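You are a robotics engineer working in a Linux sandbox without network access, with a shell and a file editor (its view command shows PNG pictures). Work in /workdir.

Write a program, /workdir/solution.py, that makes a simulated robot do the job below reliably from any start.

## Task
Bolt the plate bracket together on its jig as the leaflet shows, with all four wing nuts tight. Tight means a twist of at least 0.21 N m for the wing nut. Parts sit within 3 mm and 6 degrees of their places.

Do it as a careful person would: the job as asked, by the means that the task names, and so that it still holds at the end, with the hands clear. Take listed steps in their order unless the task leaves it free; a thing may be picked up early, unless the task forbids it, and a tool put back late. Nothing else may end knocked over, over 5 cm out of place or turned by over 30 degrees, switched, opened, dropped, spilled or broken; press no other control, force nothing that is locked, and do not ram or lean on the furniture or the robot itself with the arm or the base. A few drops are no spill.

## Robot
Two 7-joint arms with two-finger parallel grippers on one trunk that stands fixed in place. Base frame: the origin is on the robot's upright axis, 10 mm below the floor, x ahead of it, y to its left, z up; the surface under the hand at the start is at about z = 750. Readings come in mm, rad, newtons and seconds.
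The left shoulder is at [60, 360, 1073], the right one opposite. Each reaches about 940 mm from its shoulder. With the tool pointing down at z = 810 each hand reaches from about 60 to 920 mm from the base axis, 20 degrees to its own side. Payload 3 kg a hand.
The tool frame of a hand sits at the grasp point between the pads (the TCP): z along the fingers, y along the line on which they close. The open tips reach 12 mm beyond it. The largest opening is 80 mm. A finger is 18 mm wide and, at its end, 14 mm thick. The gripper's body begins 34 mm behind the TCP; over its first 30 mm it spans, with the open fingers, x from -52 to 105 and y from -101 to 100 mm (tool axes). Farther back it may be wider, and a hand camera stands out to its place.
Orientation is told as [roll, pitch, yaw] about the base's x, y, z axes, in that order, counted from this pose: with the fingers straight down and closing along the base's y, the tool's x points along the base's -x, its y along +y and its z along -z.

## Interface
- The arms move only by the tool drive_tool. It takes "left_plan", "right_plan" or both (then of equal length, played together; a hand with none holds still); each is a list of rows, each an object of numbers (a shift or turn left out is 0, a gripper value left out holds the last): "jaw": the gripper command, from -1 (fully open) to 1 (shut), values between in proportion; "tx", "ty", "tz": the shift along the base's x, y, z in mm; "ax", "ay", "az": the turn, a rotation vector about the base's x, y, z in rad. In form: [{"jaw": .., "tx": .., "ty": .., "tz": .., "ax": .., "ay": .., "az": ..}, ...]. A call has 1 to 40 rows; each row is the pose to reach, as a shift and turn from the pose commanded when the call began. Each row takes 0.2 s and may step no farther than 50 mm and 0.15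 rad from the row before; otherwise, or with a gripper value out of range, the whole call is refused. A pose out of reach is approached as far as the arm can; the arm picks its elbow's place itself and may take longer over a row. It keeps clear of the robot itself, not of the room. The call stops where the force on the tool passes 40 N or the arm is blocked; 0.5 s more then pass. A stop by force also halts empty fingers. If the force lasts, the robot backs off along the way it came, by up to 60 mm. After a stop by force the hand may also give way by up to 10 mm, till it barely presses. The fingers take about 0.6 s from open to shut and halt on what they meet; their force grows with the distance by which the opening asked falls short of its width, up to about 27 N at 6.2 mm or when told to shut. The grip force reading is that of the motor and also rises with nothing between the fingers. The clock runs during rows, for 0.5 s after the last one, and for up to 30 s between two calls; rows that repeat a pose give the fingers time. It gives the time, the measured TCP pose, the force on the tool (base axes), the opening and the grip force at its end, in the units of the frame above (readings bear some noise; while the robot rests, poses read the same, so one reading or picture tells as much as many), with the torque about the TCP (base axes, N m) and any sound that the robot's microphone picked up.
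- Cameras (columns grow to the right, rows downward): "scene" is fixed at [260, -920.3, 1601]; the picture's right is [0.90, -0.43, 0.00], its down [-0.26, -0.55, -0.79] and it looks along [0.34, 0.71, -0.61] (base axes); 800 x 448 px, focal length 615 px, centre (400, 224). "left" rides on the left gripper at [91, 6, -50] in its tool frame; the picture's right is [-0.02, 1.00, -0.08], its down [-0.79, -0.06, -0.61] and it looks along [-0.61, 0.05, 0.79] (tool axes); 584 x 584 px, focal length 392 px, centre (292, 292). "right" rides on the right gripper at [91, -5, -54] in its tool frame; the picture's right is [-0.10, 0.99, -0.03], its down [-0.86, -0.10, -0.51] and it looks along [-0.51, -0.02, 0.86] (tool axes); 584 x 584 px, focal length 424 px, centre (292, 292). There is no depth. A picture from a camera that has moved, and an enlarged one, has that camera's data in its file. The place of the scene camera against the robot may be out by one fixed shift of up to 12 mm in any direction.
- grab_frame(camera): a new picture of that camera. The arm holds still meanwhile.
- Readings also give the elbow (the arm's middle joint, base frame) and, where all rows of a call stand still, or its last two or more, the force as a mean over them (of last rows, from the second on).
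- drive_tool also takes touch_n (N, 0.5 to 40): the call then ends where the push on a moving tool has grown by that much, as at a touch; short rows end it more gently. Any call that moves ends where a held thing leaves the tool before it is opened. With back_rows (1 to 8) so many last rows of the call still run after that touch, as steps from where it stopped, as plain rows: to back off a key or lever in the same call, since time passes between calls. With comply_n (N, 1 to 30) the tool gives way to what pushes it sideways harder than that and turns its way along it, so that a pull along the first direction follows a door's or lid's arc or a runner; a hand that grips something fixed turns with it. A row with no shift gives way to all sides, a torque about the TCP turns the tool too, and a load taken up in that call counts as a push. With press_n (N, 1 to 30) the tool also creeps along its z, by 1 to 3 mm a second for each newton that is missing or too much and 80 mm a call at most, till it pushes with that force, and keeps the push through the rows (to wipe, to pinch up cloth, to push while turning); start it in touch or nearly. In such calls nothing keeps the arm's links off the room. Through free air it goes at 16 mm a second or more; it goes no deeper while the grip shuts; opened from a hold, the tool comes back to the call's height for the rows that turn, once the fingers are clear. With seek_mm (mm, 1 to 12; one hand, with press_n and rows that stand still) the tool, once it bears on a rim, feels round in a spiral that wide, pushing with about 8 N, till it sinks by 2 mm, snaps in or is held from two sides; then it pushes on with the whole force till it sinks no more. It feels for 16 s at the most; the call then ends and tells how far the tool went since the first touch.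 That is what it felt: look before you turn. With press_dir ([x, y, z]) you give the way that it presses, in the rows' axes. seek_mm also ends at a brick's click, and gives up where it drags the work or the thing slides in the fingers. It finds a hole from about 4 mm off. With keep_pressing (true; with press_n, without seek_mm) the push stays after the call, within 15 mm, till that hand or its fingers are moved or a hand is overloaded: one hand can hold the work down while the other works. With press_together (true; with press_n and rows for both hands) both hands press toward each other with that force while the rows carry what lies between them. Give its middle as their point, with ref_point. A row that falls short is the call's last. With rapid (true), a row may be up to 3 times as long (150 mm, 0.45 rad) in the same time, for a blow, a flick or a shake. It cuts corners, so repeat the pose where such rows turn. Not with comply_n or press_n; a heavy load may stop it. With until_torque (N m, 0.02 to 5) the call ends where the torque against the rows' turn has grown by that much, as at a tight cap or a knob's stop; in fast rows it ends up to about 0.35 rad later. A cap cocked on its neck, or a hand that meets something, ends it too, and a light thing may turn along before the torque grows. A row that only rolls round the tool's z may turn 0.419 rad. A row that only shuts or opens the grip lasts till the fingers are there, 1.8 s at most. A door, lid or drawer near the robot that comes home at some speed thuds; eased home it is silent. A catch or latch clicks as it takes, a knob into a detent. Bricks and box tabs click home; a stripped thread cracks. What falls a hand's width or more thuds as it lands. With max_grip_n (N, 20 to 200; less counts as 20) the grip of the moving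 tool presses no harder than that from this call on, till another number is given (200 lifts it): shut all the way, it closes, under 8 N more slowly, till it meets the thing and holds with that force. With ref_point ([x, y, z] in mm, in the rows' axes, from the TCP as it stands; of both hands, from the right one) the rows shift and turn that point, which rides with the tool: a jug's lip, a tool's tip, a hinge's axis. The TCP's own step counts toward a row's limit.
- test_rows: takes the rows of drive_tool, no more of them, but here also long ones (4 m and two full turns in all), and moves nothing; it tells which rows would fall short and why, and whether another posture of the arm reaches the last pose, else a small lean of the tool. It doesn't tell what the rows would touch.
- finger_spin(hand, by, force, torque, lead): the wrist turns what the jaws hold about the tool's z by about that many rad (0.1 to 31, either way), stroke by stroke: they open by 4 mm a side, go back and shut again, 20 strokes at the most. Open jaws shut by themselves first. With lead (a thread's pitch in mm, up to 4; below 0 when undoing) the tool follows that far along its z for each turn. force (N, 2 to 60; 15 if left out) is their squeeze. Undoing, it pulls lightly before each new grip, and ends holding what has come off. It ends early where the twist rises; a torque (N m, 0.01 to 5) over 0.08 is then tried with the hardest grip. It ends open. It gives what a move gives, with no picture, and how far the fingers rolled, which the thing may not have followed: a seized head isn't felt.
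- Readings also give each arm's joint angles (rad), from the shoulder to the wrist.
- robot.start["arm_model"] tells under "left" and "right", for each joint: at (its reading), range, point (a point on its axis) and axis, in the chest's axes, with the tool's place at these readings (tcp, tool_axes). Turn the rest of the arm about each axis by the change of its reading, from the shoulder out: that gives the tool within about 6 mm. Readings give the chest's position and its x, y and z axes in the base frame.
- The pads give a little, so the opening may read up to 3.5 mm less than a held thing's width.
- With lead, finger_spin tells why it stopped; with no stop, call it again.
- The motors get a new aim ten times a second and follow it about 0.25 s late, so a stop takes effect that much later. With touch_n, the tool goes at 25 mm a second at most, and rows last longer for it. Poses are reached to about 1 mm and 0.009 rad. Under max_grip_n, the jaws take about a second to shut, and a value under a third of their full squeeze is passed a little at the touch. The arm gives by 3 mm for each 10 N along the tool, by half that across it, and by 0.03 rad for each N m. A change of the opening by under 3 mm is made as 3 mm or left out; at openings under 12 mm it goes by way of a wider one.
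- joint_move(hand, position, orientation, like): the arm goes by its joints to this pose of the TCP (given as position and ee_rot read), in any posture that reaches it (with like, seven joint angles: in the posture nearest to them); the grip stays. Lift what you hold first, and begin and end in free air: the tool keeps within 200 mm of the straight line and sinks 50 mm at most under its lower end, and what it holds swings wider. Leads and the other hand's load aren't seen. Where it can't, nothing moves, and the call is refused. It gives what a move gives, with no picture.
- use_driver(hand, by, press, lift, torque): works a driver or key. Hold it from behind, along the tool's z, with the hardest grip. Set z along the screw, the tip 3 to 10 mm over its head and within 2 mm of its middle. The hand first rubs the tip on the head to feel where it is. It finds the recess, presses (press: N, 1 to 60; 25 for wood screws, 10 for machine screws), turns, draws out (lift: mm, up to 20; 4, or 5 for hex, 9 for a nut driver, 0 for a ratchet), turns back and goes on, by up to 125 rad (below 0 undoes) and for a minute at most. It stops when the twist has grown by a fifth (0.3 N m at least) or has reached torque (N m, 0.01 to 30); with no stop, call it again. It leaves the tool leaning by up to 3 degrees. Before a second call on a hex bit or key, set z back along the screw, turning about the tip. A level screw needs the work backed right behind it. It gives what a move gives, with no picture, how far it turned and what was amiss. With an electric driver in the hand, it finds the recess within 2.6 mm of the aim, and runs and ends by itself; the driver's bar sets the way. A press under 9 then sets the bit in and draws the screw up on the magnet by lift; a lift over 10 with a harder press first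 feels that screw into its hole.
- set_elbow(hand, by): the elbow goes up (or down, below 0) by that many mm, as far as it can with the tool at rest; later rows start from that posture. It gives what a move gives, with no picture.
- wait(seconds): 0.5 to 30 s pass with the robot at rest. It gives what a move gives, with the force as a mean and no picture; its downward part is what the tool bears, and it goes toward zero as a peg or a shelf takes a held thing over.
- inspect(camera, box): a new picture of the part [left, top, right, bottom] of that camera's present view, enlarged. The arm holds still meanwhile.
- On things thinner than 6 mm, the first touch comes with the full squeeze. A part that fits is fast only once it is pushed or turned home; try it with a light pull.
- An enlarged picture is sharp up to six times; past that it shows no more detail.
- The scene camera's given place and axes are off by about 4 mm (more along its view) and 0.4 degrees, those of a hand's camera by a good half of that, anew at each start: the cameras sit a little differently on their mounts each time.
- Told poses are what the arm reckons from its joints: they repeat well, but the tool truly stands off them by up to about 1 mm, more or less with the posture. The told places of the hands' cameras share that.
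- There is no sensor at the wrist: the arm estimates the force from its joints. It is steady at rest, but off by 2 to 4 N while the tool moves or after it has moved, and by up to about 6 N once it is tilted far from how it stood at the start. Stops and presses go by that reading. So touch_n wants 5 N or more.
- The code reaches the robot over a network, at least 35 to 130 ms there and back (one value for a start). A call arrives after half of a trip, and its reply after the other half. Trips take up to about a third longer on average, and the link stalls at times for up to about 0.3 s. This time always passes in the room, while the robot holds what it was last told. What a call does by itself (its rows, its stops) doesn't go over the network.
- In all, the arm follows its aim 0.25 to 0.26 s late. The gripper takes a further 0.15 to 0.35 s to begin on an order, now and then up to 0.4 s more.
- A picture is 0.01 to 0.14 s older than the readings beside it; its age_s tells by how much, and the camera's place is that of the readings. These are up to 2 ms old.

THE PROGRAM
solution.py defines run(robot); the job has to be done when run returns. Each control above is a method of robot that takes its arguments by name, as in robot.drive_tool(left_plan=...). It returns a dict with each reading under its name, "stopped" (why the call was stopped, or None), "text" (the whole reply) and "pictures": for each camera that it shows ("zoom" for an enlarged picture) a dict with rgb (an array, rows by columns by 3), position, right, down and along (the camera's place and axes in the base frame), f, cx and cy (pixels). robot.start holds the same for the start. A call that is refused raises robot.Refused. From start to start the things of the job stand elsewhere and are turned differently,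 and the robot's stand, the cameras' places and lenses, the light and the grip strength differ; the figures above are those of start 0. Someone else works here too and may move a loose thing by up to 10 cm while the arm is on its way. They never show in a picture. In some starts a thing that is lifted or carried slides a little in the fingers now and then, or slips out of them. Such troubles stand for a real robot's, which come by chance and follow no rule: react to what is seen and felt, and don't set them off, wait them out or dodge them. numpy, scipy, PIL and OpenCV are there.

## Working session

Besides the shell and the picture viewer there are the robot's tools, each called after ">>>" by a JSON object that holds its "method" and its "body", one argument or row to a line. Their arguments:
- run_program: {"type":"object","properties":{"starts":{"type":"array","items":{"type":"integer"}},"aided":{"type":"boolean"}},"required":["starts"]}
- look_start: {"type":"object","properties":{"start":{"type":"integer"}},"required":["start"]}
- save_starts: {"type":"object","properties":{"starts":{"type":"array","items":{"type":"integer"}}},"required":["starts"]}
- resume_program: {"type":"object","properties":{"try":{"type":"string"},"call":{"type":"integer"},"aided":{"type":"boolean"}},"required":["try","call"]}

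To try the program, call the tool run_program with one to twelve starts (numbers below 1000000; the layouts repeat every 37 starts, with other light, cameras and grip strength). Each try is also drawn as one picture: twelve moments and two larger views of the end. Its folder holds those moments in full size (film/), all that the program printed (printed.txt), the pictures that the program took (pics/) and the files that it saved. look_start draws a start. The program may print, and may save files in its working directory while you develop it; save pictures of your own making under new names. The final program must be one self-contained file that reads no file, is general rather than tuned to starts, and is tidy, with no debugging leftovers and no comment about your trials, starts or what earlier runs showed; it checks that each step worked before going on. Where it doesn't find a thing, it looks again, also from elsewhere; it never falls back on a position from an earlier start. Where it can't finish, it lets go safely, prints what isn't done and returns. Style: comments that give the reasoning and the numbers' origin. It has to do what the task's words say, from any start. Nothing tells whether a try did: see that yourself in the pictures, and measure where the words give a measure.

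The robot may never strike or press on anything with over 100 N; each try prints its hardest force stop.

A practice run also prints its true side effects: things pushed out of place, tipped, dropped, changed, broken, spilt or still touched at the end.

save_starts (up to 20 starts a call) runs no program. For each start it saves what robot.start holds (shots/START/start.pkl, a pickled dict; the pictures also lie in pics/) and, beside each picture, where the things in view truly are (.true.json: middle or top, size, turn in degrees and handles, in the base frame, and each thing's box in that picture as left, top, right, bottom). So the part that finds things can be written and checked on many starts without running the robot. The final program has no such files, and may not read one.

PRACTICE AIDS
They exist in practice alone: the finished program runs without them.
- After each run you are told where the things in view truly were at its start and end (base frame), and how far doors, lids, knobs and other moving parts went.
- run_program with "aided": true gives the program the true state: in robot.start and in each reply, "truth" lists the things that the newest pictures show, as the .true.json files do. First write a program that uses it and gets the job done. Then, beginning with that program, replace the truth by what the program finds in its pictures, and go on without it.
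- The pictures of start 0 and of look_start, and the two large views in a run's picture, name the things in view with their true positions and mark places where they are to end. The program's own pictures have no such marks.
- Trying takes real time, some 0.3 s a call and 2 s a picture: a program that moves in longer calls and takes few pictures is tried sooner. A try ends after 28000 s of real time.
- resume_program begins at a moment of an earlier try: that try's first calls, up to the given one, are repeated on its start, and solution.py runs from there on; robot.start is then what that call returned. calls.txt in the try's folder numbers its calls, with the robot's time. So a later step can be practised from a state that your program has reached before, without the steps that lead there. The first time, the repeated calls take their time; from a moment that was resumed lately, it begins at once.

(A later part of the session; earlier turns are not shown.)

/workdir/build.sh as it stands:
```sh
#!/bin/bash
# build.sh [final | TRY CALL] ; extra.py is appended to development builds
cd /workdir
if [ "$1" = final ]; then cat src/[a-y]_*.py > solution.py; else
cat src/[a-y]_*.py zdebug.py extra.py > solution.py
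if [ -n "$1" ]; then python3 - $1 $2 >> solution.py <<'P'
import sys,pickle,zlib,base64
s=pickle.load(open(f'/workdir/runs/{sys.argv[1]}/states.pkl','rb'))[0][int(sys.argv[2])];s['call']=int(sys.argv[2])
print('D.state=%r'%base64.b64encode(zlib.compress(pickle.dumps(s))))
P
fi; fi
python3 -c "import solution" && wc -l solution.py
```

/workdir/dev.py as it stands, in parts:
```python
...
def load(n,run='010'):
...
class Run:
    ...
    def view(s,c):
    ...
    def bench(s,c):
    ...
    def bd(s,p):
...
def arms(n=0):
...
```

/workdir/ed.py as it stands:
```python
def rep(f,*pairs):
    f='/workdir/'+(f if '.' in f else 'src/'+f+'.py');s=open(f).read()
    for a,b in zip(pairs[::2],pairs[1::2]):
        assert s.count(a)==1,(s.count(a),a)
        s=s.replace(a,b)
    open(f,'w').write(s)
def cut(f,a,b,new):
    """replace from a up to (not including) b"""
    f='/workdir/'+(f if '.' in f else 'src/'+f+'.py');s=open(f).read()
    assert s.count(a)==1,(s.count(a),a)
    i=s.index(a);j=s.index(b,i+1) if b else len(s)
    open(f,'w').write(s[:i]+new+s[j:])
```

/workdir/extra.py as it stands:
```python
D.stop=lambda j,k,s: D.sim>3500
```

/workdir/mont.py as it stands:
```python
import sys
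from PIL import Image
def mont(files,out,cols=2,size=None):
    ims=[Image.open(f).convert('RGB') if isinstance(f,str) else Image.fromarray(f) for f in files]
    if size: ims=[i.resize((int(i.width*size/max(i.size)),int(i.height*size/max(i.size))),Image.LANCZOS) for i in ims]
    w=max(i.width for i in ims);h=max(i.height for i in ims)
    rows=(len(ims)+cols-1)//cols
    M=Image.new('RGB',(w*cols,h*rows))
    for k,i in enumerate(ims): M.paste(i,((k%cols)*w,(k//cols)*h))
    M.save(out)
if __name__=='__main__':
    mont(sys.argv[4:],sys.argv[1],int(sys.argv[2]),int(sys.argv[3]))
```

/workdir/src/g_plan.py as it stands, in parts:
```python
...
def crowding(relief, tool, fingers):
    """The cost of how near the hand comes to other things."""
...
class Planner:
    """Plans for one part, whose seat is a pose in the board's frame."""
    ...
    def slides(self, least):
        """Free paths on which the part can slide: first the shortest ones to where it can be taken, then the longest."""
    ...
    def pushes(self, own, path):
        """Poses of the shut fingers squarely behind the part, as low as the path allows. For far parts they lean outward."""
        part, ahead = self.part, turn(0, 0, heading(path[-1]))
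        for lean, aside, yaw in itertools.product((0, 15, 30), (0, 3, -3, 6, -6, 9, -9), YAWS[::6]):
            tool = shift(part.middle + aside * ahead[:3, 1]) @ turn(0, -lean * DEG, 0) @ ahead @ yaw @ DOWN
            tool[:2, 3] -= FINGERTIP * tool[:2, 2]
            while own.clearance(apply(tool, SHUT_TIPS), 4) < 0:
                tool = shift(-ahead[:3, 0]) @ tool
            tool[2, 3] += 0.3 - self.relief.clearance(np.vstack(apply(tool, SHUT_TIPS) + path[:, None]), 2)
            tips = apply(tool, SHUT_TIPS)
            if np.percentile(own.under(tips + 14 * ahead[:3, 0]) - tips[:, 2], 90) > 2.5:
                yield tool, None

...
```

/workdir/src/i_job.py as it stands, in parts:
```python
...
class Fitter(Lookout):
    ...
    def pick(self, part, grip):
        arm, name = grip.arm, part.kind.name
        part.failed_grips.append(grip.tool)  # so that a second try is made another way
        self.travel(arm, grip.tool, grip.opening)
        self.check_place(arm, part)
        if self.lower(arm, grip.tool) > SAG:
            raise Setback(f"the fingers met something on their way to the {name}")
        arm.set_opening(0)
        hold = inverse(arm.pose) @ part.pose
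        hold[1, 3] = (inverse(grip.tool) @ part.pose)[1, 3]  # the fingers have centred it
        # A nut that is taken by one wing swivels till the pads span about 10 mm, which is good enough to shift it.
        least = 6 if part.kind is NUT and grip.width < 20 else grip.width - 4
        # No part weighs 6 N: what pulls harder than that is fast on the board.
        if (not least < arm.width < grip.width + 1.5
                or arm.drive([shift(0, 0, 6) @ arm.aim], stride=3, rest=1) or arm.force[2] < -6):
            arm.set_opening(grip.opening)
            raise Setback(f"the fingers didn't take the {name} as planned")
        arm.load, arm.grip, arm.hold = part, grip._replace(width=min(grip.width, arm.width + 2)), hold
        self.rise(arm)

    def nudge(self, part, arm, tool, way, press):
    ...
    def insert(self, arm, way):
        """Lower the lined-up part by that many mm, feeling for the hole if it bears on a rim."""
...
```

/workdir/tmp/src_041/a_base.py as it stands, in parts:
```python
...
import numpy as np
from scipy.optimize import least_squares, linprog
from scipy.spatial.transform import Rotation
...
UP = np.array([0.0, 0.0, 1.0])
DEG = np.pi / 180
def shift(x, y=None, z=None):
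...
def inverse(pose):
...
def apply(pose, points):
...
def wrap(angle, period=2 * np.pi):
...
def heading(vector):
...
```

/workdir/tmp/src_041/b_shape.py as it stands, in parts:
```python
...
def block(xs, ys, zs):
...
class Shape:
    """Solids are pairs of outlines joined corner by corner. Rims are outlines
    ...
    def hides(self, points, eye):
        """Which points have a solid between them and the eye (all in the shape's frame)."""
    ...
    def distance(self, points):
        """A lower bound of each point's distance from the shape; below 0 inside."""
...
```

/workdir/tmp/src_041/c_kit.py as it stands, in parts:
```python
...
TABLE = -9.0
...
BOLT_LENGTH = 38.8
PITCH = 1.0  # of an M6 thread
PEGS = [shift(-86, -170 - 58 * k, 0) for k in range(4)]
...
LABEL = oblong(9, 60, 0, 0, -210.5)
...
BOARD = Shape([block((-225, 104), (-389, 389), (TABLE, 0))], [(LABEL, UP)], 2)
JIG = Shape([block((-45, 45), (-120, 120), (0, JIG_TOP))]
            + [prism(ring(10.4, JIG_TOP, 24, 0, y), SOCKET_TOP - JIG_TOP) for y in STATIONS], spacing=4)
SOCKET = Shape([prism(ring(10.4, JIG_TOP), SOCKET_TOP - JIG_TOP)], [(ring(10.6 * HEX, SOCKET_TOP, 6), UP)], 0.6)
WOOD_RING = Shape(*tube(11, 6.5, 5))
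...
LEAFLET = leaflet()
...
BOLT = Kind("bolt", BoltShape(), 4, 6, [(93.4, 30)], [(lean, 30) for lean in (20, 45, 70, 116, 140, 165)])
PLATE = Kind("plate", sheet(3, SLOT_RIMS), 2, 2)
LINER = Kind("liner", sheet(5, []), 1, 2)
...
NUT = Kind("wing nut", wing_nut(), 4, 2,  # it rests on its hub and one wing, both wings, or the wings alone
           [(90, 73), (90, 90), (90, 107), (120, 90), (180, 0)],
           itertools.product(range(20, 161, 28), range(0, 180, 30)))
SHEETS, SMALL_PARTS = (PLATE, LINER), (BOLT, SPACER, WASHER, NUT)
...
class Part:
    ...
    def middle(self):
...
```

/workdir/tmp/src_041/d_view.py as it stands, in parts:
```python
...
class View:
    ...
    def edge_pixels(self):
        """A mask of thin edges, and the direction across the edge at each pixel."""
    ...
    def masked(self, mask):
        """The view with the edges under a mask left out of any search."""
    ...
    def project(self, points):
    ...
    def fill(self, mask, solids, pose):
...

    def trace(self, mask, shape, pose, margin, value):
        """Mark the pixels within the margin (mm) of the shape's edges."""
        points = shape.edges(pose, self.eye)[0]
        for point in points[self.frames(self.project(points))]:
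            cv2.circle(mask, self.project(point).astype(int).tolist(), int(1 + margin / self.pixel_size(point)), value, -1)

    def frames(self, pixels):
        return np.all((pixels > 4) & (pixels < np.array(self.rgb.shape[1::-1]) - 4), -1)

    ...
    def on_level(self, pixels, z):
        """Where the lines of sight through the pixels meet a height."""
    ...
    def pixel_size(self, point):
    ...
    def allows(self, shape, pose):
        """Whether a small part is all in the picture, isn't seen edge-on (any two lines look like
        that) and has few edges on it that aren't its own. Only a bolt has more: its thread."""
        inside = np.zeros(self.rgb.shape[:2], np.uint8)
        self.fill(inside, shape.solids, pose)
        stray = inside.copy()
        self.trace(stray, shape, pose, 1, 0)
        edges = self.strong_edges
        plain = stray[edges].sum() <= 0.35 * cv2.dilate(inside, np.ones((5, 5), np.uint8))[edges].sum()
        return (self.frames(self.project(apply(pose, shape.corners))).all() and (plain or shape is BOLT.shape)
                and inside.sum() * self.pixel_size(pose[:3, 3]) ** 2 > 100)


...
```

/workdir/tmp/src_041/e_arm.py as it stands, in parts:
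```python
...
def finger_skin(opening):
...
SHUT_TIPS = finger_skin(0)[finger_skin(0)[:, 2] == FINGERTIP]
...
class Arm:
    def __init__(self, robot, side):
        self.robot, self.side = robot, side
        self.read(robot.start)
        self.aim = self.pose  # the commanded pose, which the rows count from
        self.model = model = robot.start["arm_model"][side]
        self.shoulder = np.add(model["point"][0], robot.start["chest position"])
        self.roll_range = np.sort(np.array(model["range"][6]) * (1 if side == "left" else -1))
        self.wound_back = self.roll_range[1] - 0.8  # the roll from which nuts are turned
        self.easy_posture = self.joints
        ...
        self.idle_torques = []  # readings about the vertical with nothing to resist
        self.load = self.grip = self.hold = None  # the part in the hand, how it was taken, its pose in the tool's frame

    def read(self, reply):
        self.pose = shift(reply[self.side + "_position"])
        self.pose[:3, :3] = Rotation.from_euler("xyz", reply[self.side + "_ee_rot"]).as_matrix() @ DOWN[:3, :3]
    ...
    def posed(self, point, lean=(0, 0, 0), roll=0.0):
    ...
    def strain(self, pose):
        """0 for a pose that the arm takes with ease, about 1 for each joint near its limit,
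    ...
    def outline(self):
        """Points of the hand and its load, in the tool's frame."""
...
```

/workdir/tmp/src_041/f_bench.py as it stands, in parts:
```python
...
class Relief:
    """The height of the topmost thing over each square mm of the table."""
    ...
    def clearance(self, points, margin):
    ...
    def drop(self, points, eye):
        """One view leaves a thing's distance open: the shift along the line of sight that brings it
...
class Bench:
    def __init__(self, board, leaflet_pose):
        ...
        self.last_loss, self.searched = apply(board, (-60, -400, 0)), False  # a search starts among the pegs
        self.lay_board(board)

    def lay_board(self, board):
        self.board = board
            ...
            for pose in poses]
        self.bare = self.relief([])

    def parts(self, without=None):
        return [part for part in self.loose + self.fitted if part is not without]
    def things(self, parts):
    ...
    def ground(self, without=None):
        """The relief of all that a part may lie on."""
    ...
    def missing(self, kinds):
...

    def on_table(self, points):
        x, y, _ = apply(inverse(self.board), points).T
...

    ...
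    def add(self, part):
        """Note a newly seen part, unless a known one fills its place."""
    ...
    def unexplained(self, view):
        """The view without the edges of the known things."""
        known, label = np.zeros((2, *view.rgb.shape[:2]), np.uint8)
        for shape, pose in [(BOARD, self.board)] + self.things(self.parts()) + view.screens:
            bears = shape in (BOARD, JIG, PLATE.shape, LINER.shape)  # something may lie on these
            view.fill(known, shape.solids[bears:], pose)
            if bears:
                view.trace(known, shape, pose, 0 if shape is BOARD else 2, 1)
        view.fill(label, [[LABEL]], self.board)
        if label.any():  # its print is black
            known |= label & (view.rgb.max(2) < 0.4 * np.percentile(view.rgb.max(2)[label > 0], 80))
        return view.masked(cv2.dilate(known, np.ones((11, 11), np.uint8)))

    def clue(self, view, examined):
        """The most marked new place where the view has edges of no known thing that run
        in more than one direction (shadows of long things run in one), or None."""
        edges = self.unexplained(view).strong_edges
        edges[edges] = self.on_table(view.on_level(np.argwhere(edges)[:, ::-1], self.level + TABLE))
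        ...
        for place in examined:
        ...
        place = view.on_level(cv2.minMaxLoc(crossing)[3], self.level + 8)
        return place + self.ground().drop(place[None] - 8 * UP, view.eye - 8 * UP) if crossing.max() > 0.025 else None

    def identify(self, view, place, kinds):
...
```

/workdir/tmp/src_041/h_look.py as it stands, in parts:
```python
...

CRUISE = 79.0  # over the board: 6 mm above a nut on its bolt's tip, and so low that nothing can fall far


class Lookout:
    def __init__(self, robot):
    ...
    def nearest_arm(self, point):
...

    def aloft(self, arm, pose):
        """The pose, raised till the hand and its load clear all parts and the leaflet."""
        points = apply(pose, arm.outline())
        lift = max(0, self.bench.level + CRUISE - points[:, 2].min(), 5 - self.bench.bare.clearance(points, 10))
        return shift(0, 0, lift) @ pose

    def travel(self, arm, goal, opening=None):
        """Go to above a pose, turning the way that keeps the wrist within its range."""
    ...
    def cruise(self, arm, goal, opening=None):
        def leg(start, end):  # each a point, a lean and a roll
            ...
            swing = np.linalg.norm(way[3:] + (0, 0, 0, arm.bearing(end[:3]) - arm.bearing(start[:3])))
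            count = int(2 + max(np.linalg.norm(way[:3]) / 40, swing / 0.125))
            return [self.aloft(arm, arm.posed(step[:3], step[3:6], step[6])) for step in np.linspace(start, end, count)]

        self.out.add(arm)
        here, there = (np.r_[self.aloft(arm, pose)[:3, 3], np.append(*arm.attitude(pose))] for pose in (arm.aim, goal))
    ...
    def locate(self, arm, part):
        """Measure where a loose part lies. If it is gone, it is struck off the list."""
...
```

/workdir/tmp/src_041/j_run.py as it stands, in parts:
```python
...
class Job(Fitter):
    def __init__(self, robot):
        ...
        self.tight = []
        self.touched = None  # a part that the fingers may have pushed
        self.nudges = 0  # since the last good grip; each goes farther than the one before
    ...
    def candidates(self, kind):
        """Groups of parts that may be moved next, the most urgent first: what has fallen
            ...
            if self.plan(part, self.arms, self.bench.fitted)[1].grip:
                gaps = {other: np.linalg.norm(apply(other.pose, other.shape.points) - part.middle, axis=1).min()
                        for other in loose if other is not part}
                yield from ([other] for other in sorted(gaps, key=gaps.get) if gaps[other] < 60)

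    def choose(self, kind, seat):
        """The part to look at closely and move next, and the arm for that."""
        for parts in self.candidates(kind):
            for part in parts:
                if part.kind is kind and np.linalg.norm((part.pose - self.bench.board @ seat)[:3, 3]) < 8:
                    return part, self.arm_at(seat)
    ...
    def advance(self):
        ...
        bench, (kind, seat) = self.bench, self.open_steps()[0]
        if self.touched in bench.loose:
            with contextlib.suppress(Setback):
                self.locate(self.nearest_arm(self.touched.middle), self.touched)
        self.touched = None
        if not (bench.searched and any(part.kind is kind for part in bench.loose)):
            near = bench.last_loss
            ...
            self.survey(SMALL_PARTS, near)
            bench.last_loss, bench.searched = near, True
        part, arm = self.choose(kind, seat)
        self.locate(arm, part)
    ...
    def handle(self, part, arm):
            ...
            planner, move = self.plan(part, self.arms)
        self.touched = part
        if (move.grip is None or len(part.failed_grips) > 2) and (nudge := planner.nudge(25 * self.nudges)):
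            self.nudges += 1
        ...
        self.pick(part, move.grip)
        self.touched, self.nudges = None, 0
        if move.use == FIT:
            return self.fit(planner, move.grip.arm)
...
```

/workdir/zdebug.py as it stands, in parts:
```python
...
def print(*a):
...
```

```bash
cd /workdir && sed -n 135,175p src/d_view.py; cat > t16.py <<'E'
from dev import *
R=Run('041_start156');b=R.bench(332)
P=apply(b.board,(-215,-18,8))
ims=[]
for c in R.calls:
    if c>1100: break
    f,ce,p,fi,F=R.P[c]
    loc=apply(inverse(p),P);px=ce+f*loc[:2]/loc[2]
    if loc[2]>0 and (px>30).all() and (px<554).all() and loc[2]/f>0.25:
        v=R.view(c);u=b.unexplained(v)
        im=v.rgb.copy();im[v.edge_pixels[0]]=(0,0,255);im[v.strong_edges]=(0,255,0);im[u.strong_edges]=(255,0,0)
        x,y=px.astype(int);cr=lambda a:cv2.resize(np.pad(a,((50,50),(50,50),(0,0)))[y:y+100,x:x+100],None,fx=2.5,fy=2.5,interpolation=0)
        ims.append(np.vstack([cr(v.rgb),cr(im)]));print(c,loc[2]/f)
cv2.imwrite('tmp/m.png',np.vstack([np.hstack(ims[:5]),np.hstack(ims[5:10])])[...,::-1])
E
grep "spacer" runs/041_start156/log.txt | grep "identify" | tail -3 | cut -c1-160; python3 t16.py | tr '\n' ' '
```

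```text
        lines = pixels[:, None] + steps[:, None] * normals[:, None]
        across, down = (sample(gradient, lines) for gradient in self.gradients)
        nx, ny = normals.T[:, :, None, None]
        strength = np.linalg.norm(across * nx + down * ny, axis=2)
        askew = np.linalg.norm(across * ny - down * nx, axis=2)[:, 1:-1]
        before, here, after = strength[:, :-2], strength[:, 1:-1], strength[:, 2:]
        # The filter rings: a strong edge has side lobes of a fifth of its height.
        crest = cv2.dilate(strength, np.ones((1, 13), np.uint8))[:, 1:-1]
        peak = (here >= before) & (here > after) & (here > 1) & (here > 1.5 * askew) & (here > 0.3 * crest)
        merit = peak * np.minimum(here, 4) ** 0.5 * np.exp(-(steps[1:-1] / span) ** 2)
        rows, best = np.arange(len(points)), merit.argmax(1)
        before, here, after = before[rows, best], here[rows, best], after[rows, best]
        found = steps[best + 1] + 0.5 * (before - after) / np.minimum(before - 2 * here + after, -1e-6)
        return points, sideways, np.where(merit[rows, best] > 0, found / scale, np.nan)

    def on_level(self, pixels, z):
        """Where the lines of sight through the pixels meet a height."""
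        flat = (np.asarray(pixels, float) - self.centre) / self.focal
        rays = np.concatenate([flat, np.ones_like(flat[..., :1])], -1) @ self.pose[:3, :3].T
        return self.eye + rays * (z - self.eye[2]) / np.minimum(rays[..., 2:], -1e-3)

    def nearness(self, points, tangents, shifts, slack):
        """For each shift, how near (0 to 1) edge points come to edges in the picture that run their way."""
        seen = np.flatnonzero(self.shows(points))
        if len(seen) < 0.2 * len(points):
            return np.zeros(len(shifts))
        seen = seen[np.linspace(0, len(seen) - 1, 70).astype(int)]
        points = points[seen]
        along = self.project(points + 0.1 * tangents[seen]) - self.project(points)
        directions = np.round(np.arctan2(along[:, 0], -along[:, 1]) * 12 / np.pi).astype(int) % 12
        local = (apply(inverse(self.pose), points).T[:, None].astype(np.float32)
                 + (shifts @ self.pose[:3, :3]).T[..., None].astype(np.float32))
        columns, rows = (np.clip(np.float32(self.centre[k]) + np.float32(self.focal) * local[k] / local[2], 0,
                                 self.rgb.shape[1 - k] - 1).astype(int) for k in (0, 1))
        gaps = self.edge_distances[directions, rows, columns] * np.float32(self.pixel_size(points.mean(0)) / slack)
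        return np.mean(1 / (1 + gaps ** 2), 1)

    def likeness(self, shape, pose, shifts, slack):
        """For each shift of the pose, how much (0 to 1) the picture looks like the shape."""
        outline = self.smoothed(shape, pose).nearness(*shape.edges(pose, self.eye), shifts, slack)
        return self.with_thread(outline, shape, pose, shifts)
 313  623.7  identify -> [-179.93 -120.28   11.74] spacer [-184.19 -121.86    0.3 ] t0.6 y-0.2 [0.95] (0.4s)
 437  860.4    identify -> [ 26.52 101.89  35.41] spacer [ 33.65 120.97  19.01] t86.4 y-30.8 [0.55, 0.21, 0.38] (2.0s)
1089 1967.5    identify -> [-217.7   -13.65    8.35] spacer [-214.52  -15.39    0.34] t0.2 y7.7 [0.9, 0.79, 0.33] (1.4s)
71 0.8079235230855256 98 0.35383233189945784 106 0.3931478087850792 219 0.4174785316300169 221 0.5089952126922301 223 0.3794782132246324 352 0.4559835674349759 359 0.39266898524215904 417 0.4004003276114738 424 0.3584666229080179 485 0.4005175252934797 492 0.448906658318344 544 0.36030529357188024 552 0.3934844171561778 605 0.37925866024470756 612 0.39289362090849084 668 0.40032050543269887 675 0.35782997420543816 727 0.4002464233281406 734 0.3915694701459215 789 0.43480948041638356 796 0.39458967338114165 849 0.35440921404830705 856 0.3933244166856772 910 0.4544585081999502 917 0.45186827711276467 969 0.39994897544154834 976 0.39047312854161137 1028 0.43493864222672657 1035 0.3947969244004721 1087 0.35359398691385696 
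```

View /workdir/tmp/m.png

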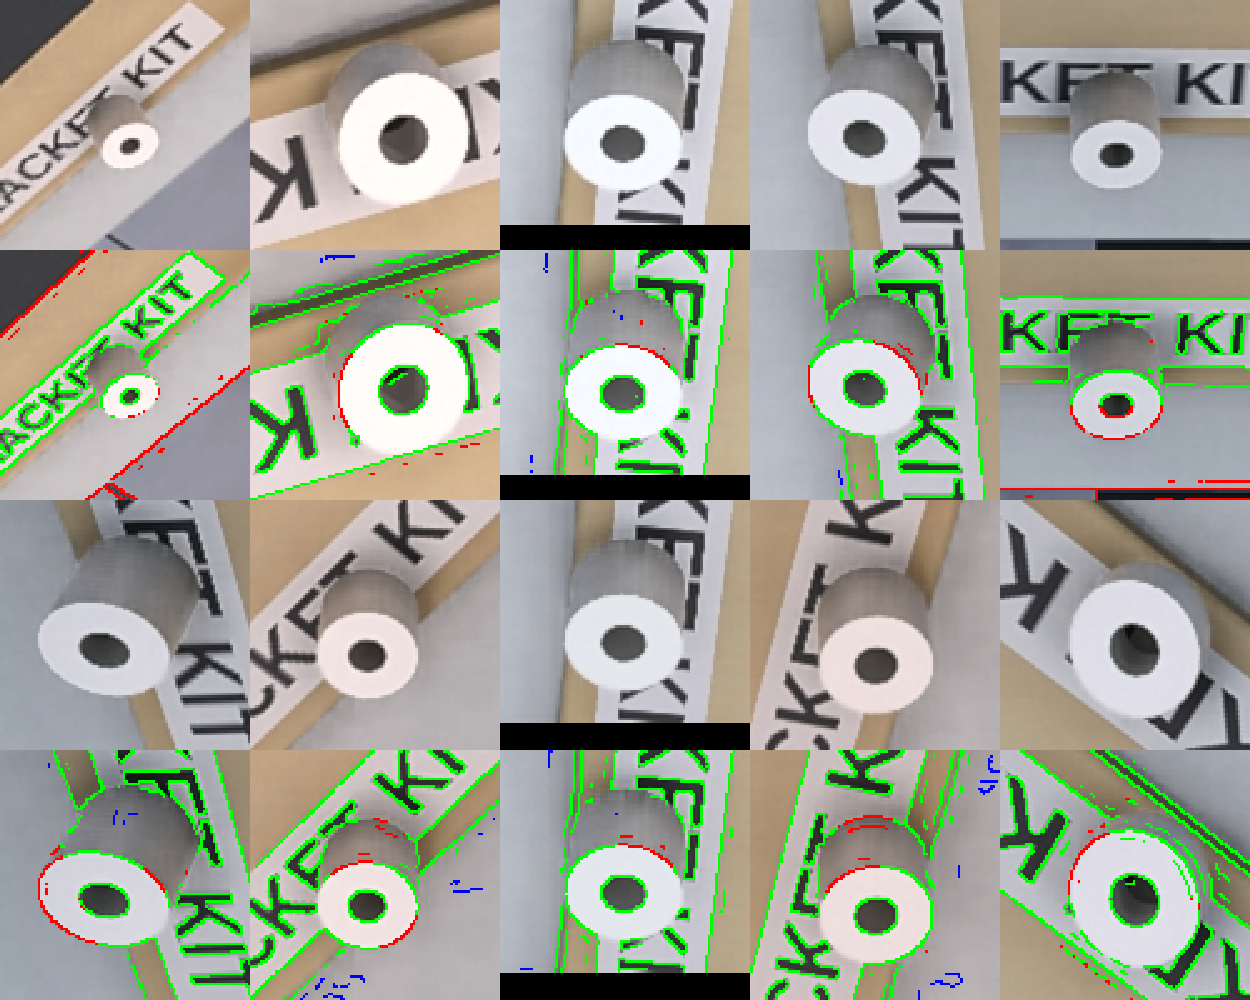

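```bash
cd /workdir && cat > t16.py <<'E'
from dev import *
def crossing(self,view):
    edges = self.unexplained(view).strong_edges
    edges[edges] = self.on_table(view.on_level(np.argwhere(edges)[:, ::-1], self.level + TABLE))
    scale = 1 / view.pixel_size(view.on_level(np.array(edges.shape) / 2, self.level))
    angle = view.edge_pixels[1]
    total, cosine, sine = (cv2.GaussianBlur((edges * weight).astype(np.float32), (0, 0), 7 * scale) * scale for weight in (1, np.cos(2 * angle), np.sin(2 * angle)))
    return total - np.hypot(cosine, sine),scale
R=Run('041_start156');b=R.bench(400)
P=apply(b.board,(-214.5,-15.4,8))
out=[];N=[]
for c in R.calls:
    if not 398<c<650: continue
    f,ce,p,fi,F=R.P[c]
    if f>1300: continue
    v=R.view(c);cr,s=crossing(b,v);px=v.project(P)
    if (px>30).all() and (px<554).all():
        x,y=px.astype(int);out.append(round(float(cr[y-28:y+28,x-28:x+28].max()),3));cr[y-30:y+30,x-30:x+30]=0
    pk=cr[(cr==cv2.dilate(cr,np.ones((int(24*s),)*2,np.uint8)))&(cr>0.004)]
    N+=list(pk)
print(out);N=np.array(N);print('false per round',{t:(N>t).sum()/4 for t in (.025,.018,.012,.008,.005)})
E
python3 t16.py
cat > tmp/e.py <<'E'
import sys;sys.path.insert(0,'/workdir')
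from ed import *
cut('d_view','    def trace(self','    def frames(','''    def traced(self, shape, pose, margin):
        """The direction across the shape's edge at each pixel within the margin (mm) of one; NaN elsewhere."""
        directions = np.full(self.rgb.shape[:2], np.nan, np.float32)
        points, tangents = shape.edges(pose, self.eye)
        for point, tangent in itertools.compress(zip(points, tangents), self.frames(self.project(points))):
            pixel = self.project(point)
            cv2.circle(directions, pixel.astype(int).tolist(), int(1 + margin / self.pixel_size(point)),
                       heading(self.project(point + tangent) - pixel) + np.pi / 2, -1)
        return directions

''')
rep('d_view','''        stray = inside.copy()
        self.trace(stray, shape, pose, 1, 0)
        edges = self.strong_edges
''','''        stray, edges = inside * np.isnan(self.traced(shape, pose, 1)), self.strong_edges
''')
cut('f_bench','        known, label = np.zeros((2','    def clue(','''        known, label, outlines = np.zeros((3, *view.rgb.shape[:2]), np.uint8)
        for shape, pose in [(BOARD, self.board)] + self.things(self.parts()) + view.screens:
            bears = shape in (BOARD, JIG, PLATE.shape, LINER.shape)  # something may lie on these, or across their edges
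            view.fill(known, shape.solids[bears:], pose)
            if bears:
                outlines |= np.abs(wrap(view.traced(shape, pose, 2.5 if shape is BOARD else 4) - view.edge_pixels[1], np.pi)) < 25 * DEG
        view.fill(label, [[LABEL]], self.board)
        if label.any():  # its print is black
            label &= view.rgb.max(2) < 0.4 * np.percentile(view.rgb.max(2)[label > 0], 80)
        return view.masked(outlines | cv2.dilate(known, np.ones((11, 11), np.uint8)) | cv2.dilate(label, np.ones((9, 9), np.uint8)))

''')
E
python3 tmp/e.py; python3 t16.py
```

```text
[0.013, 0.016, 0.013, 0.005, 0.017, 0.006, 0.015, 0.005]
false per round {0.025: np.float64(3.25), 0.018: np.float64(5.0), 0.012: np.float64(11.25), 0.008: np.float64(20.75), 0.005: np.float64(29.75)}
[0.087, 0.073, 0.08, 0.045, 0.029, 0.055, 0.041, 0.053]
false per round {0.025: np.float64(28.25), 0.018: np.float64(35.25), 0.012: np.float64(48.25), 0.008: np.float64(63.5), 0.005: np.float64(81.75)}
```

```bash
cd /workdir && cat >> t16.py <<'E'
ims=[]
for c in R.calls:
    if not 398<c<530: continue
    f,ce,p,fi,F=R.P[c]
    if f>1300: continue
    v=R.view(c);cr,s=crossing(b,v);u=b.unexplained(v)
    im=v.rgb.copy();im[u.strong_edges]=(255,0,0)
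    for y,x in np.argwhere((cr==cv2.dilate(cr,np.ones((int(24*s),)*2,np.uint8)))&(cr>0.025)):
        t=cv2.resize(np.pad(im,((40,40),(40,40),(0,0)))[y:y+80,x:x+80],None,fx=1.5,fy=1.5);cv2.putText(t,'%.3f'%cr[y,x],(0,12),0,.45,(0,255,0));ims.append(t)
ims=ims[:50]+[ims[0]*0]*(-len(ims[:50])%10)
cv2.imwrite('tmp/m.png',np.vstack([np.hstack(ims[i:i+10]) for i in range(0,len(ims),10)])[...,::-1])
E
python3 t16.py
```

```text
[0.087, 0.073, 0.08, 0.045, 0.029, 0.055, 0.041, 0.053]
false per round {0.025: np.float64(28.25), 0.018: np.float64(35.25), 0.012: np.float64(48.25), 0.008: np.float64(63.5), 0.005: np.float64(81.75)}
```

View /workdir/tmp/m.png

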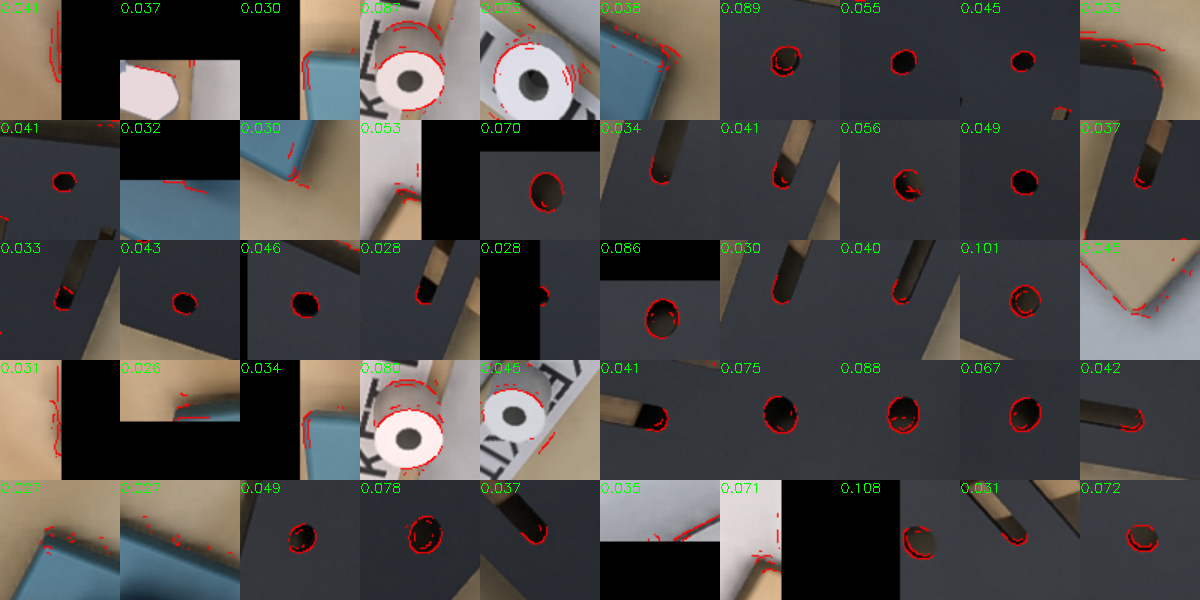

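```bash
cd /workdir && cat > tmp/e.py <<'E'
import sys;sys.path.insert(0,'/workdir')
from ed import *
cut('f_bench','        known, label, outlines = np.zeros((3','    def clue(','''        known, label = np.zeros((2, *view.rgb.shape[:2]), np.uint8)
        for shape, pose in self.things(self.parts()) + view.screens:
            bears = shape in (JIG, PLATE.shape, LINER.shape)  # something may lie on these
            view.fill(known, shape.solids[bears:], pose)
            if bears:
                known |= np.isfinite(view.traced(shape, pose, 2))
        view.fill(label, [[LABEL]], self.board)
        if label.any():  # its print is black
            known |= label & (view.rgb.max(2) < 0.4 * np.percentile(view.rgb.max(2)[label > 0], 80))
        # The board's and the label's lines run so close together that a part would vanish among them:
        # there, only edges that run their way are left out.
        lines = np.abs(wrap(view.traced(BOARD, self.board, 3) - view.edge_pixels[1], np.pi)) < 25 * DEG
        return view.masked(lines | cv2.dilate(known, np.ones((11, 11), np.uint8)))

''')
rep('f_bench','''        return place + self.ground().drop(place[None] - 8 * UP, view.eye - 8 * UP) if crossing.max() > 0.025 else None
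''','''        if crossing.max() < (0.012 if self.fruitless else 0.025):
            return None
        return place + self.ground().drop(place[None] - 8 * UP, view.eye - 8 * UP)
''','''        self.lay_board(board)

    def lay_board''','''        self.fruitless = False  # the last search left a part unfound, so the next follows fainter clues
        self.lay_board(board)

    def lay_board''',
'''    def on_table(self, points):''','''    def topmost(self, part):
        """The part itself or, if it is a sheet that others have fallen onto, the highest of those."""
        back = inverse(part.pose)
        above = [other for other in self.loose if other is not part and part.kind in SHEETS and part.shape.hides(
            apply(back @ other.pose, other.shape.points), apply(back, part.middle - 1e4 * UP)).sum() > 5]
        return max(above, key=lambda other: (other.kind not in SHEETS, other.middle[2]), default=part)

    def beside(self, part, reach):
        """The loose parts within so many mm of a part, the nearest first."""
        gaps = {other: part.shape.distance(apply(inverse(part.pose) @ other.pose, other.shape.points)).min()
                for other in self.loose if other is not part}
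        return [other for other in sorted(gaps, key=gaps.get) if gaps[other] < reach]

    def skyline(self, part):
        """What a small part is carried over: all that is known, the room that the finished bracket
        takes, and everywhere the height of a loose part, as someone may have moved one."""
        tallest = BOLT if len(self.fitted) < BOLT.count else NUT
        return Relief(self.level + tallest.height + 3, [(BRACKET, self.board)] + self.things(self.parts(part)))

    def on_table(self, points):''',
'''        self.bare = self.relief([])
''','''        self.bare = self.relief([])
        self.overhead = Relief(self.level + BRACKET_TOP, [(LEAFLET, self.leaflet)])
''')
rep('c_kit','''PITCH = 1.0''','''BRACKET_TOP = 73.0  # that of a wing nut on its bolt's tip
PITCH = 1.0''','''SOCKET = Shape(''','''BRACKET = Shape([block((-45, 45), (-120, 120), (0, BRACKET_TOP))], spacing=50)
SOCKET = Shape(''')
rep('h_look','''CRUISE = 79.0  # over the board: 6 mm above a nut on its bolt's tip, and so low that nothing can fall far


''','')
cut('h_look','    def aloft(self','    def travel(','''    def aloft(self, arm, pose):
        """The pose, raised till the hand and its load clear all things by 6 mm."""
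        relief = arm.skyline if arm.load else self.bench.overhead
        return shift(0, 0, max(0, 6 - relief.clearance(apply(pose, arm.outline()), 10))) @ pose

''')
rep('h_look','''            count = int(2 + max(np.linalg.norm(way[:3]) / 40, swing / 0.125))
            return [self.aloft(arm, arm.posed(step[:3], step[3:6], step[6])) for step in np.linspace(start, end, count)]
''','''            rows = int(1 + max(np.linalg.norm(way[:3]) / 40, swing / 0.125))
            poses = np.array([self.aloft(arm, arm.posed(step[:3], step[3:6], step[6]))
                              for step in np.linspace(start, end, 2 * rows + 1)])
            poses[:, 2, 3] += maximum_filter1d(poses[:, 2, 3] - (line := np.linspace(start[2], end[2], len(poses))), 7) - (poses[:, 2, 3] - line)
            return list(poses[::2])
''')
E
python3 tmp/e.py; python3 t16.py; grep -n "CRUISE" src/*.py
```

```text
[0.076, 0.065, 0.07, 0.033, 0.028, 0.052, 0.038, 0.049]
false per round {0.025: np.float64(6.75), 0.018: np.float64(10.75), 0.012: np.float64(18.75), 0.008: np.float64(30.5), 0.005: np.float64(42.0)}
```

```bash
cd /workdir && cat > tmp/e.py <<'E'
import sys;sys.path.insert(0,'/workdir')
from ed import *
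cut('h_look','            poses = np.array([self.aloft','        self.out.add(arm)','''            poses = [arm.posed(step[:3], step[3:6], step[6]) for step in np.linspace(start, end, 2 * rows + 1)]
            # The arm cuts corners, so it rises a row and a half ahead of what it has to clear.
            lifts = maximum_filter1d([(self.aloft(arm, pose) - pose)[2, 3] for pose in poses], 7)
            ending = [self.aloft(arm, poses[-1])] if lifts[-1] > 0.5 else []
            return [shift(0, 0, lift) @ pose for lift, pose in zip(lifts[::2], poses[::2])] + ending

''')
rep('a_base','from scipy.optimize','from scipy.ndimage import maximum_filter1d\nfrom scipy.optimize')
rep('f_bench','''        """What a small part is carried over: all that is known, the room that the finished bracket
        takes, and everywhere the height of a loose part, as someone may have moved one."""
''','''        """What a part is carried over. A small one goes low, so that it can't bounce far if it slips:
        over all that is known, and everywhere over a loose part's height, as someone may move one."""
        if part.kind in SHEETS:
            return self.overhead
''')
rep('e_arm','''its pose in the tool's frame

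''','''its pose in the tool's frame
        self.skyline = None  # the relief that the load is carried over

''')
rep('i_job','''grip._replace(width=min(grip.width, arm.width + 2)), hold
''','''grip._replace(width=min(grip.width, arm.width + 2)), hold
        arm.skyline = self.bench.skyline(part)
''')
rep('j_run','''        self.touched = None  # a part that the fingers may have pushed''','''        self.touched = []  # parts that may have been pushed''',
'''                gaps = {other: np.linalg.norm(apply(other.pose, other.shape.points) - part.middle, axis=1).min()
                        for other in loose if other is not part}
                yield from ([other] for other in sorted(gaps, key=gaps.get) if gaps[other] < 60)
''','''                yield from ([other] for other in self.bench.beside(part, 50))
''',
'''        for parts in self.candidates(kind):
''','''        for parts in self.candidates(kind):
            parts = [self.bench.topmost(part) for part in parts]
''',
'''        if self.touched in bench.loose:
            with contextlib.suppress(Setback):
                self.locate(self.nearest_arm(self.touched.middle), self.touched)
        self.touched = None
''','''        while self.touched:
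            if (part := self.touched.pop()) in bench.loose:
                with contextlib.suppress(Setback):
                    self.locate(self.nearest_arm(part.middle), part)
''',
'''            bench.last_loss, bench.searched = near, True
''','''            bench.last_loss, bench.searched, bench.fruitless = near, True, bool(bench.missing(SMALL_PARTS))
''',
'''        self.touched = part
''','''        self.touched = self.bench.beside(part, 5) + [part]
''',
'''        self.touched, self.nudges = None, 0
''','''        self.touched.remove(part)
        self.nudges = 0
''')
E
python3 tmp/e.py; ./build.sh; cat > t17.py <<'E'
from dev import *
import cProfile,pstats
A=arms(0)
R=Run('041_start158');b=R.bench(701)
p=[p for p in b.loose if p.kind is NUT][0]
print([np.linalg.norm((p.middle-a.shoulder)[:2]) for a in A], R.bd(b.leaflet))
pl=Planner(b,A,p,shift(0,90,50))
t=time.time();S=pl.slides(0);print(len(S),time.time()-t)
own, fingers = Relief(0, [(p.shape, p.pose)]), finger_skin(0)
for path in S:
    n=0;res=[]
    for tool,press in itertools.chain(pl.pushes(own,path)):
        poses=[shift(s)@tool for s in path];arm=A[1]
        res.append((max(arm.strain(q) for q in poses),max(crowding(pl.relief,q,apply(q,fingers)) for q in poses),min(pl.relief.clearance(apply(q,fingers),2) for q in poses)))
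    print((path[-1]@b.board[:3,:3]).round(),len(res),np.array(sorted(res,key=lambda r:min(r[0],9)+min(r[1],9))[:2]).round(1).tolist())
E
python3 t17.py
```

```text
2245 solution.py
[np.float64(891.037045151331), np.float64(844.1425281369181)] [155.3  56.1  -7.5] t0.0 y-2.0
23 22.723529815673828
[ 25. -31.   0.] 14 [[inf, inf, 0.3], [inf, inf, 0.3]]
[20.  3.  0.] 16 [[inf, 0.0, 0.3], [inf, 0.0, 0.3]]
[19. -7.  0.] 18 [[inf, 0.1, 0.3], [inf, 0.1, 0.3]]
[ 37. -14.   0.] 18 [[inf, 0.4, 0.3], [inf, 0.4, 0.3]]
[ 44. -54.   0.] 14 [[inf, inf, 0.3], [inf, inf, 0.3]]
[39.  6.  0.] 16 [[inf, 0.0, 0.3], [inf, 0.4, 0.3]]
[31. 25.  0.] 2 [[inf, inf, 0.3], [inf, inf, 0.3]]
[15. 13.  0.] 2 [[inf, inf, 0.3], [inf, inf, 0.3]]
[  18. -109.    0.] 20 [[0.8, 1.4, -6.0], [inf, 0.0, 0.3]]
[14. 37.  0.] 0 []
[25. 65.  0.] 0 []
[ 11. -69.   0.] 20 [[0.8, 1.4, -6.0], [inf, 0.0, 0.3]]
[ 70. -85.   0.] 14 [[inf, inf, 0.3], [inf, inf, 0.3]]
[103. -39.   0.] 18 [[inf, inf, 0.3], [inf, inf, 0.3]]
[109.  18.   0.] 8 [[inf, inf, -74.2], [inf, inf, -74.2]]
[ 65. -25.   0.] 18 [[inf, inf, 0.3], [inf, inf, 0.3]]
[69. 11.  0.] 16 [[inf, inf, 0.3], [inf, inf, 0.3]]
[  6. -39.   0.] 20 [[0.8, 1.4, -6.0], [inf, 0.0, 0.3]]
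[ 13. -15.   0.] 14 [[inf, inf, 0.3], [inf, inf, 0.3]]
[  3. -20.   0.] 20 [[0.8, 1.4, -6.0], [inf, 0.0, 0.3]]
[ 7. 19.  0.] 0 []
[-6. 39. -0.] 2 [[inf, 0.8, -5.7], [inf, inf, -5.7]]
[-3. 20. -0.] 10 [[inf, 0.4, 0.3], [inf, 0.4, 0.3]]
```

```bash
cd /workdir && cat > tmp/e.py <<'E'
import sys;sys.path.insert(0,'/workdir')
from ed import *
rep('g_plan','''np.vstack(apply(tool, SHUT_TIPS) + path[:, None]), 2)''','''np.vstack(apply(tool, finger_skin(0)) + path[:, None]), 2)''')
E
python3 tmp/e.py; python3 t13.py 041_start158:701:wing; ./build.sh 041_start158 701
```

```text
041_start158 [ 120.2 -190.2   -2.5] t83.7 y-156.8
  move ('shift', np.float64(7.3), array([-13.5,  11.1,  10.3]), array([ 0.37, -0.08, -0.93])) 9.0s
  drag None 128.9s
2246 solution.py
```

>>> {"method": "resume_program", "body": {
  "try": "041_start158",
  "call": 701,
  "aided": true
}}

```text
start 158: the program ran to its end; ended at 1767 s after 236 calls; force stops 0; side effects: none; picture: runs/042_start158/film.png
truly, at the start (base frame, mm): slim bracket plate middle [609.0, 149.0, 769.0], turned 87.0 degrees; grey felt liner middle [710.0, 348.0, 770.0], turned 155.0 degrees; slim bracket plate middle [722.0, 453.0, 769.0], turned 167.0 degrees; long bolt middle [541.0, 79.0, 773.0], turned -51.0 degrees; white spacer middle [823.0, -151.0, 762.0], turned 63.0 degrees; wide washer middle [650.0, -24.0, 765.0], turned 69.0 degrees; long bolt middle [770.0, -63.0, 773.0], turned -179.0 degrees; white spacer middle [818.0, -203.0, 762.0], turned -117.0 degrees; wide washer middle [648.0, -81.0, 765.0], turned 104.0 degrees; long bolt middle [667.0, 32.0, 773.0], turned -121.0 degrees; white spacer middle [829.0, 154.0, 762.0], turned 4.0 degrees; wide washer middle [645.0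, -139.0, 765.0], turned 99.0 degrees; long bolt middle [693.0, -61.0, 773.0], turned -32.0 degrees; white spacer middle [601.0, -238.0, 762.0], turned 82.0 degrees; wide washer middle [642.0, -197.0, 765.0], turned 90.0 degrees; wing nut middle [521.0, -120.0, 760.0], turned -12.0 degrees
truly, at the end (base frame, mm): slim bracket plate middle [744.0, 142.0, 777.0], turned 88.0 degrees; grey felt liner middle [743.0, 142.0, 781.0], turned 88.0 degrees; slim bracket plate middle [743.0, 143.0, 801.0], turned 88.0 degrees; white spacer middle [747.0, 232.0, 792.0], turned 89.0 degrees; wide washer middle [739.0, 52.0, 803.0], turned 84.0 degrees; long bolt middle [748.0, 232.0, 791.0], turned 135.0 degrees; wide washer middle [742.0, 112.0, 803.0], turned 96.0 degrees; wide washer middle [745.0, 173.0, 803.0], turned 117.0 degrees; long bolt middle [745.0, 172.0, 791.0], turned -106.0 degrees; wide washer middle [747.0, 232.0, 803.0], turned 125.0 degrees; wing nut middle [742.0, 113.0, 812.0], turned -150.0 degrees; wing nut middle [748.0, 232.0, 812.0], turned -121.0 degrees; wing nut middle [739.0, 53.0, 812.0], turned -141.0 degrees; wing nut middle [745.0, 172.0, 812.0], turned -126.0 degrees; label middle [654.0, -569.0, 820.0], turned -93.0 degrees; mailer left front ear middle [522.0, -768.0, 746.0], turned to -0.0 degrees (shut 90.0, open 0.0)
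truly, parts that move: mailer left front ear turns from 90 (shut) to 0 (open) degrees: -0 at the start, -0 to -0 on the way, -0 at the end
[934] The bracket is bolted together, with all four wing nuts tight.
[937] fitted 19 real 2326 MB 433
```

```bash
cd /workdir && W=150 ./lg 042 158 700 770 "until_torque" | head -40; python3 t17.py | grep -v "\[\[inf"
```

```text
705 see_jig -> left [-1.0 -1.5 -0. ] t0.0 y-0.0 [0.93]
708 see_jig -> right [-0.5 2.6 -0. ] t0.0 y-0.0 [0.98]
708 choose wing nut [90. 50.2]
708 move -> shift wing nut at [120.1 -190.1 -2.51] t83.7 y-69.2 cost 7.3 grip 2.9 R [108.9 -185.5 13.7 ] lean22 roll146
712 measure -> right [119.5 -189.1 -1.07] t84.2 y-68.5 [0.82]
712 move -> shift wing nut at [119.5 -189.1 -2.51] t84.2 y-68.5 cost 7.3 grip 2.9 R [108.2 -184.7 13.7 ] lean22 roll146
716 lower -> 2.6 R [108.2 -184.7 13.7 ] lean22 roll146
719 pick -> w 7.7 hold [3.5 2.4 22.18]
721 check_hold -> [6.5 0.5 -6.67] [1.4 -6.2 1.11] [0.59]
723 . {'touch_n': 8.0} F [3.1, -1.2, 2.0] T [0.27, 0.2, -0.13] w 7.7 at [-101.2 -108.2 25.76] ['stopped in row 5 (right hand): the force on the tool c
724 . {'touch_n': 8.0} F [4.5, -2.1, 3.0] T [0.38, 0.38, -0.13] w 7.8 at [-101.1 -107.6 25.86] ['stopped in row 3 (right hand): the force on the tool 
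724 lower -> 7.7 R [-101.6 -108.9 18.08] lean22 roll103
727 identify -> [-99.5 -118.7 16.08] wing nut [-96.0 -120.1 6.56] t89.7 y-100.7 [0.85]
727 choose wing nut [90. 50.2]
727 move -> stand up wing nut at [-96.0 -120.1 6.49] t89.7 y-100.7 cost 3.4 grip 0.8 R [-110.4 -103.0 14.76] lean14 roll-80
731 measure -> right [-95.9 -120.6 8.64] t90.0 y-100.7 [0.8]
731 move -> stand up wing nut at [-95.9 -120.6 8.64] t90.0 y-100.7 cost 3.2 grip 0.5 R [-110.3 -103.6 16.95] lean14 roll-80
735 lower -> -0.1 R [-110.3 -103.6 16.95] lean14 roll-80
738 pick -> w 8.0 hold [-18.5 -3.0 12.93]
740 check_hold -> [0.8 -0.0 0.36] [1.8 -1.0 -0.58] [0.84]
742 lower -> 1.5 R [-186.3 -6.2 26.12] lean61 roll120
745 identify -> [-179.6 -1.2 12.64] wing nut [-183.2 -4.4 0.22] t0.8 y63.6 [0.85]
745 choose wing nut [90. 50.2]
745 move -> fit wing nut at [-183.2 -4.4 0.09] t0.8 y63.6 cost 0.0 grip 0.0 L [-183.3 -4.6 16.66] lean0 roll-6
751 measure -> left [-183.2 -5.1 -0.26] t0.5 y63.0 [0.81]
751 move -> fit wing nut at [-183.2 -5.1 0.06] t0.5 y63.0 cost 0.0 grip 0.0 L [-183.2 -5.0 16.73] lean0 roll-7
755 lower -> -0.1 L [-183.2 -5.0 16.73] lean0 roll-7
758 pick -> w 31.5 hold [-0.0 -0.0 16.46]
760 check_hold -> [0.5 -0. 0.45] [-0.2 -0.3 -0.83] [0.92]
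761 line_up -> part at [-1.1 90.5 59.29] t0.0 y155.6 [0.92, 0.7]
770 stroke -> False seen ['[-1.1 90.6 55.11] t0.5 y96.0'] [0.87] now [-1.0 89.9 54.56] t0.0 y12.1
[np.float64(891.037045151331), np.float64(844.1425281369181)] [155.3  56.1  -7.5] t0.0 y-2.0
23 23.73623251914978
[14. 37.  0.] 0 []
[25. 65.  0.] 0 []
[109.  18.   0.] 0 []
[ 7. 19.  0.] 0 []
[-6. 39. -0.] 0 []
```

```bash
cd /workdir && sed -i 's/itertools.product((0, 15, 30), (0, 3, -3/itertools.product((0, 20, 40), (0, 3, -3/' src/g_plan.py; python3 t17.py | grep -v " 0 \[\]" | head -30 | cut -c1-90 | awk 'NR>2' | grep -v "\[\[inf, inf"
```

```text
[20.  3.  0.] 16 [[inf, 0.0, 0.3], [inf, 0.0, 0.3]]
[19. -7.  0.] 18 [[inf, 0.1, 0.3], [inf, 0.1, 0.3]]
[ 37. -14.   0.] 18 [[inf, 0.4, 0.3], [inf, 0.4, 0.3]]
[39.  6.  0.] 16 [[inf, 0.0, 0.3], [inf, 0.4, 0.3]]
[  18. -109.    0.] 18 [[inf, 0.0, 0.3], [inf, 0.0, 0.3]]
[ 11. -69.   0.] 18 [[inf, 0.0, 0.3], [inf, 0.0, 0.3]]
[  6. -39.   0.] 18 [[inf, 0.0, 0.3], [inf, 0.0, 0.3]]
[  3. -20.   0.] 18 [[inf, 0.0, 0.3], [inf, 0.0, 0.3]]
[-3. 20. -0.] 6 [[inf, 0.4, 0.3], [inf, 0.8, 0.3]]
```

```bash
cd /workdir && sed -i 's/itertools.product((0, 20, 40), (0, 3, -3/itertools.product((0, 15, 30), (0, 3, -3/' src/g_plan.py; W=140 ./lg 041 151 160 260 "see_jig" | grep "!!\|choose\|note_fitted\|identify_sheet\|nudge"; python3 - <<'E'
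import pickle
print(sorted(pickle.load(open('/workdir/runs/041_start151/states.pkl','rb'))[0])[:20])
E
echo "D.stop=lambda j,k,s: k is WASHER" > extra.py; ./build.sh 041_start151 203
```

```text
164 note_fitted -> bolt 4 real 402
164 choose plate [0. 21.6]
176 !! Trying again: the left arm was stopped on its way: stopped in row 7 (left hand): the held thing left the tool
181 identify_sheet -> plate [-26.4 234.2 16.37] t5.9 y68.8 0.69
185 choose plate [0. 21.6]
203 note_fitted -> plate 5 real 475
203 choose liner [0. 24.6]
211 !! Trying again: no liner is where one was seen.
216 identify_sheet -> liner [-41.5 202.2 6.35] t3.4 y76.6 0.61
222 choose liner [0. 24.6]
226 nudge -> L [-45.6 196.2 31.44] lean0 roll53 5 way [-19.4 4.4 -0.02]
240 choose liner [0. 24.6]
240 !! Trying again: no liner was found that can be taken.
245 identify_sheet -> liner [-57.5 206.5 13.84] t12.1 y76.7 0.56
249 choose liner [0. 24.6]
[86, 106, 126, 145, 164, 185, 203, 222, 240, 249, 270, 288, 304, 320, 336, 354, 370, 386, 409, 425]
2246 solution.py
```

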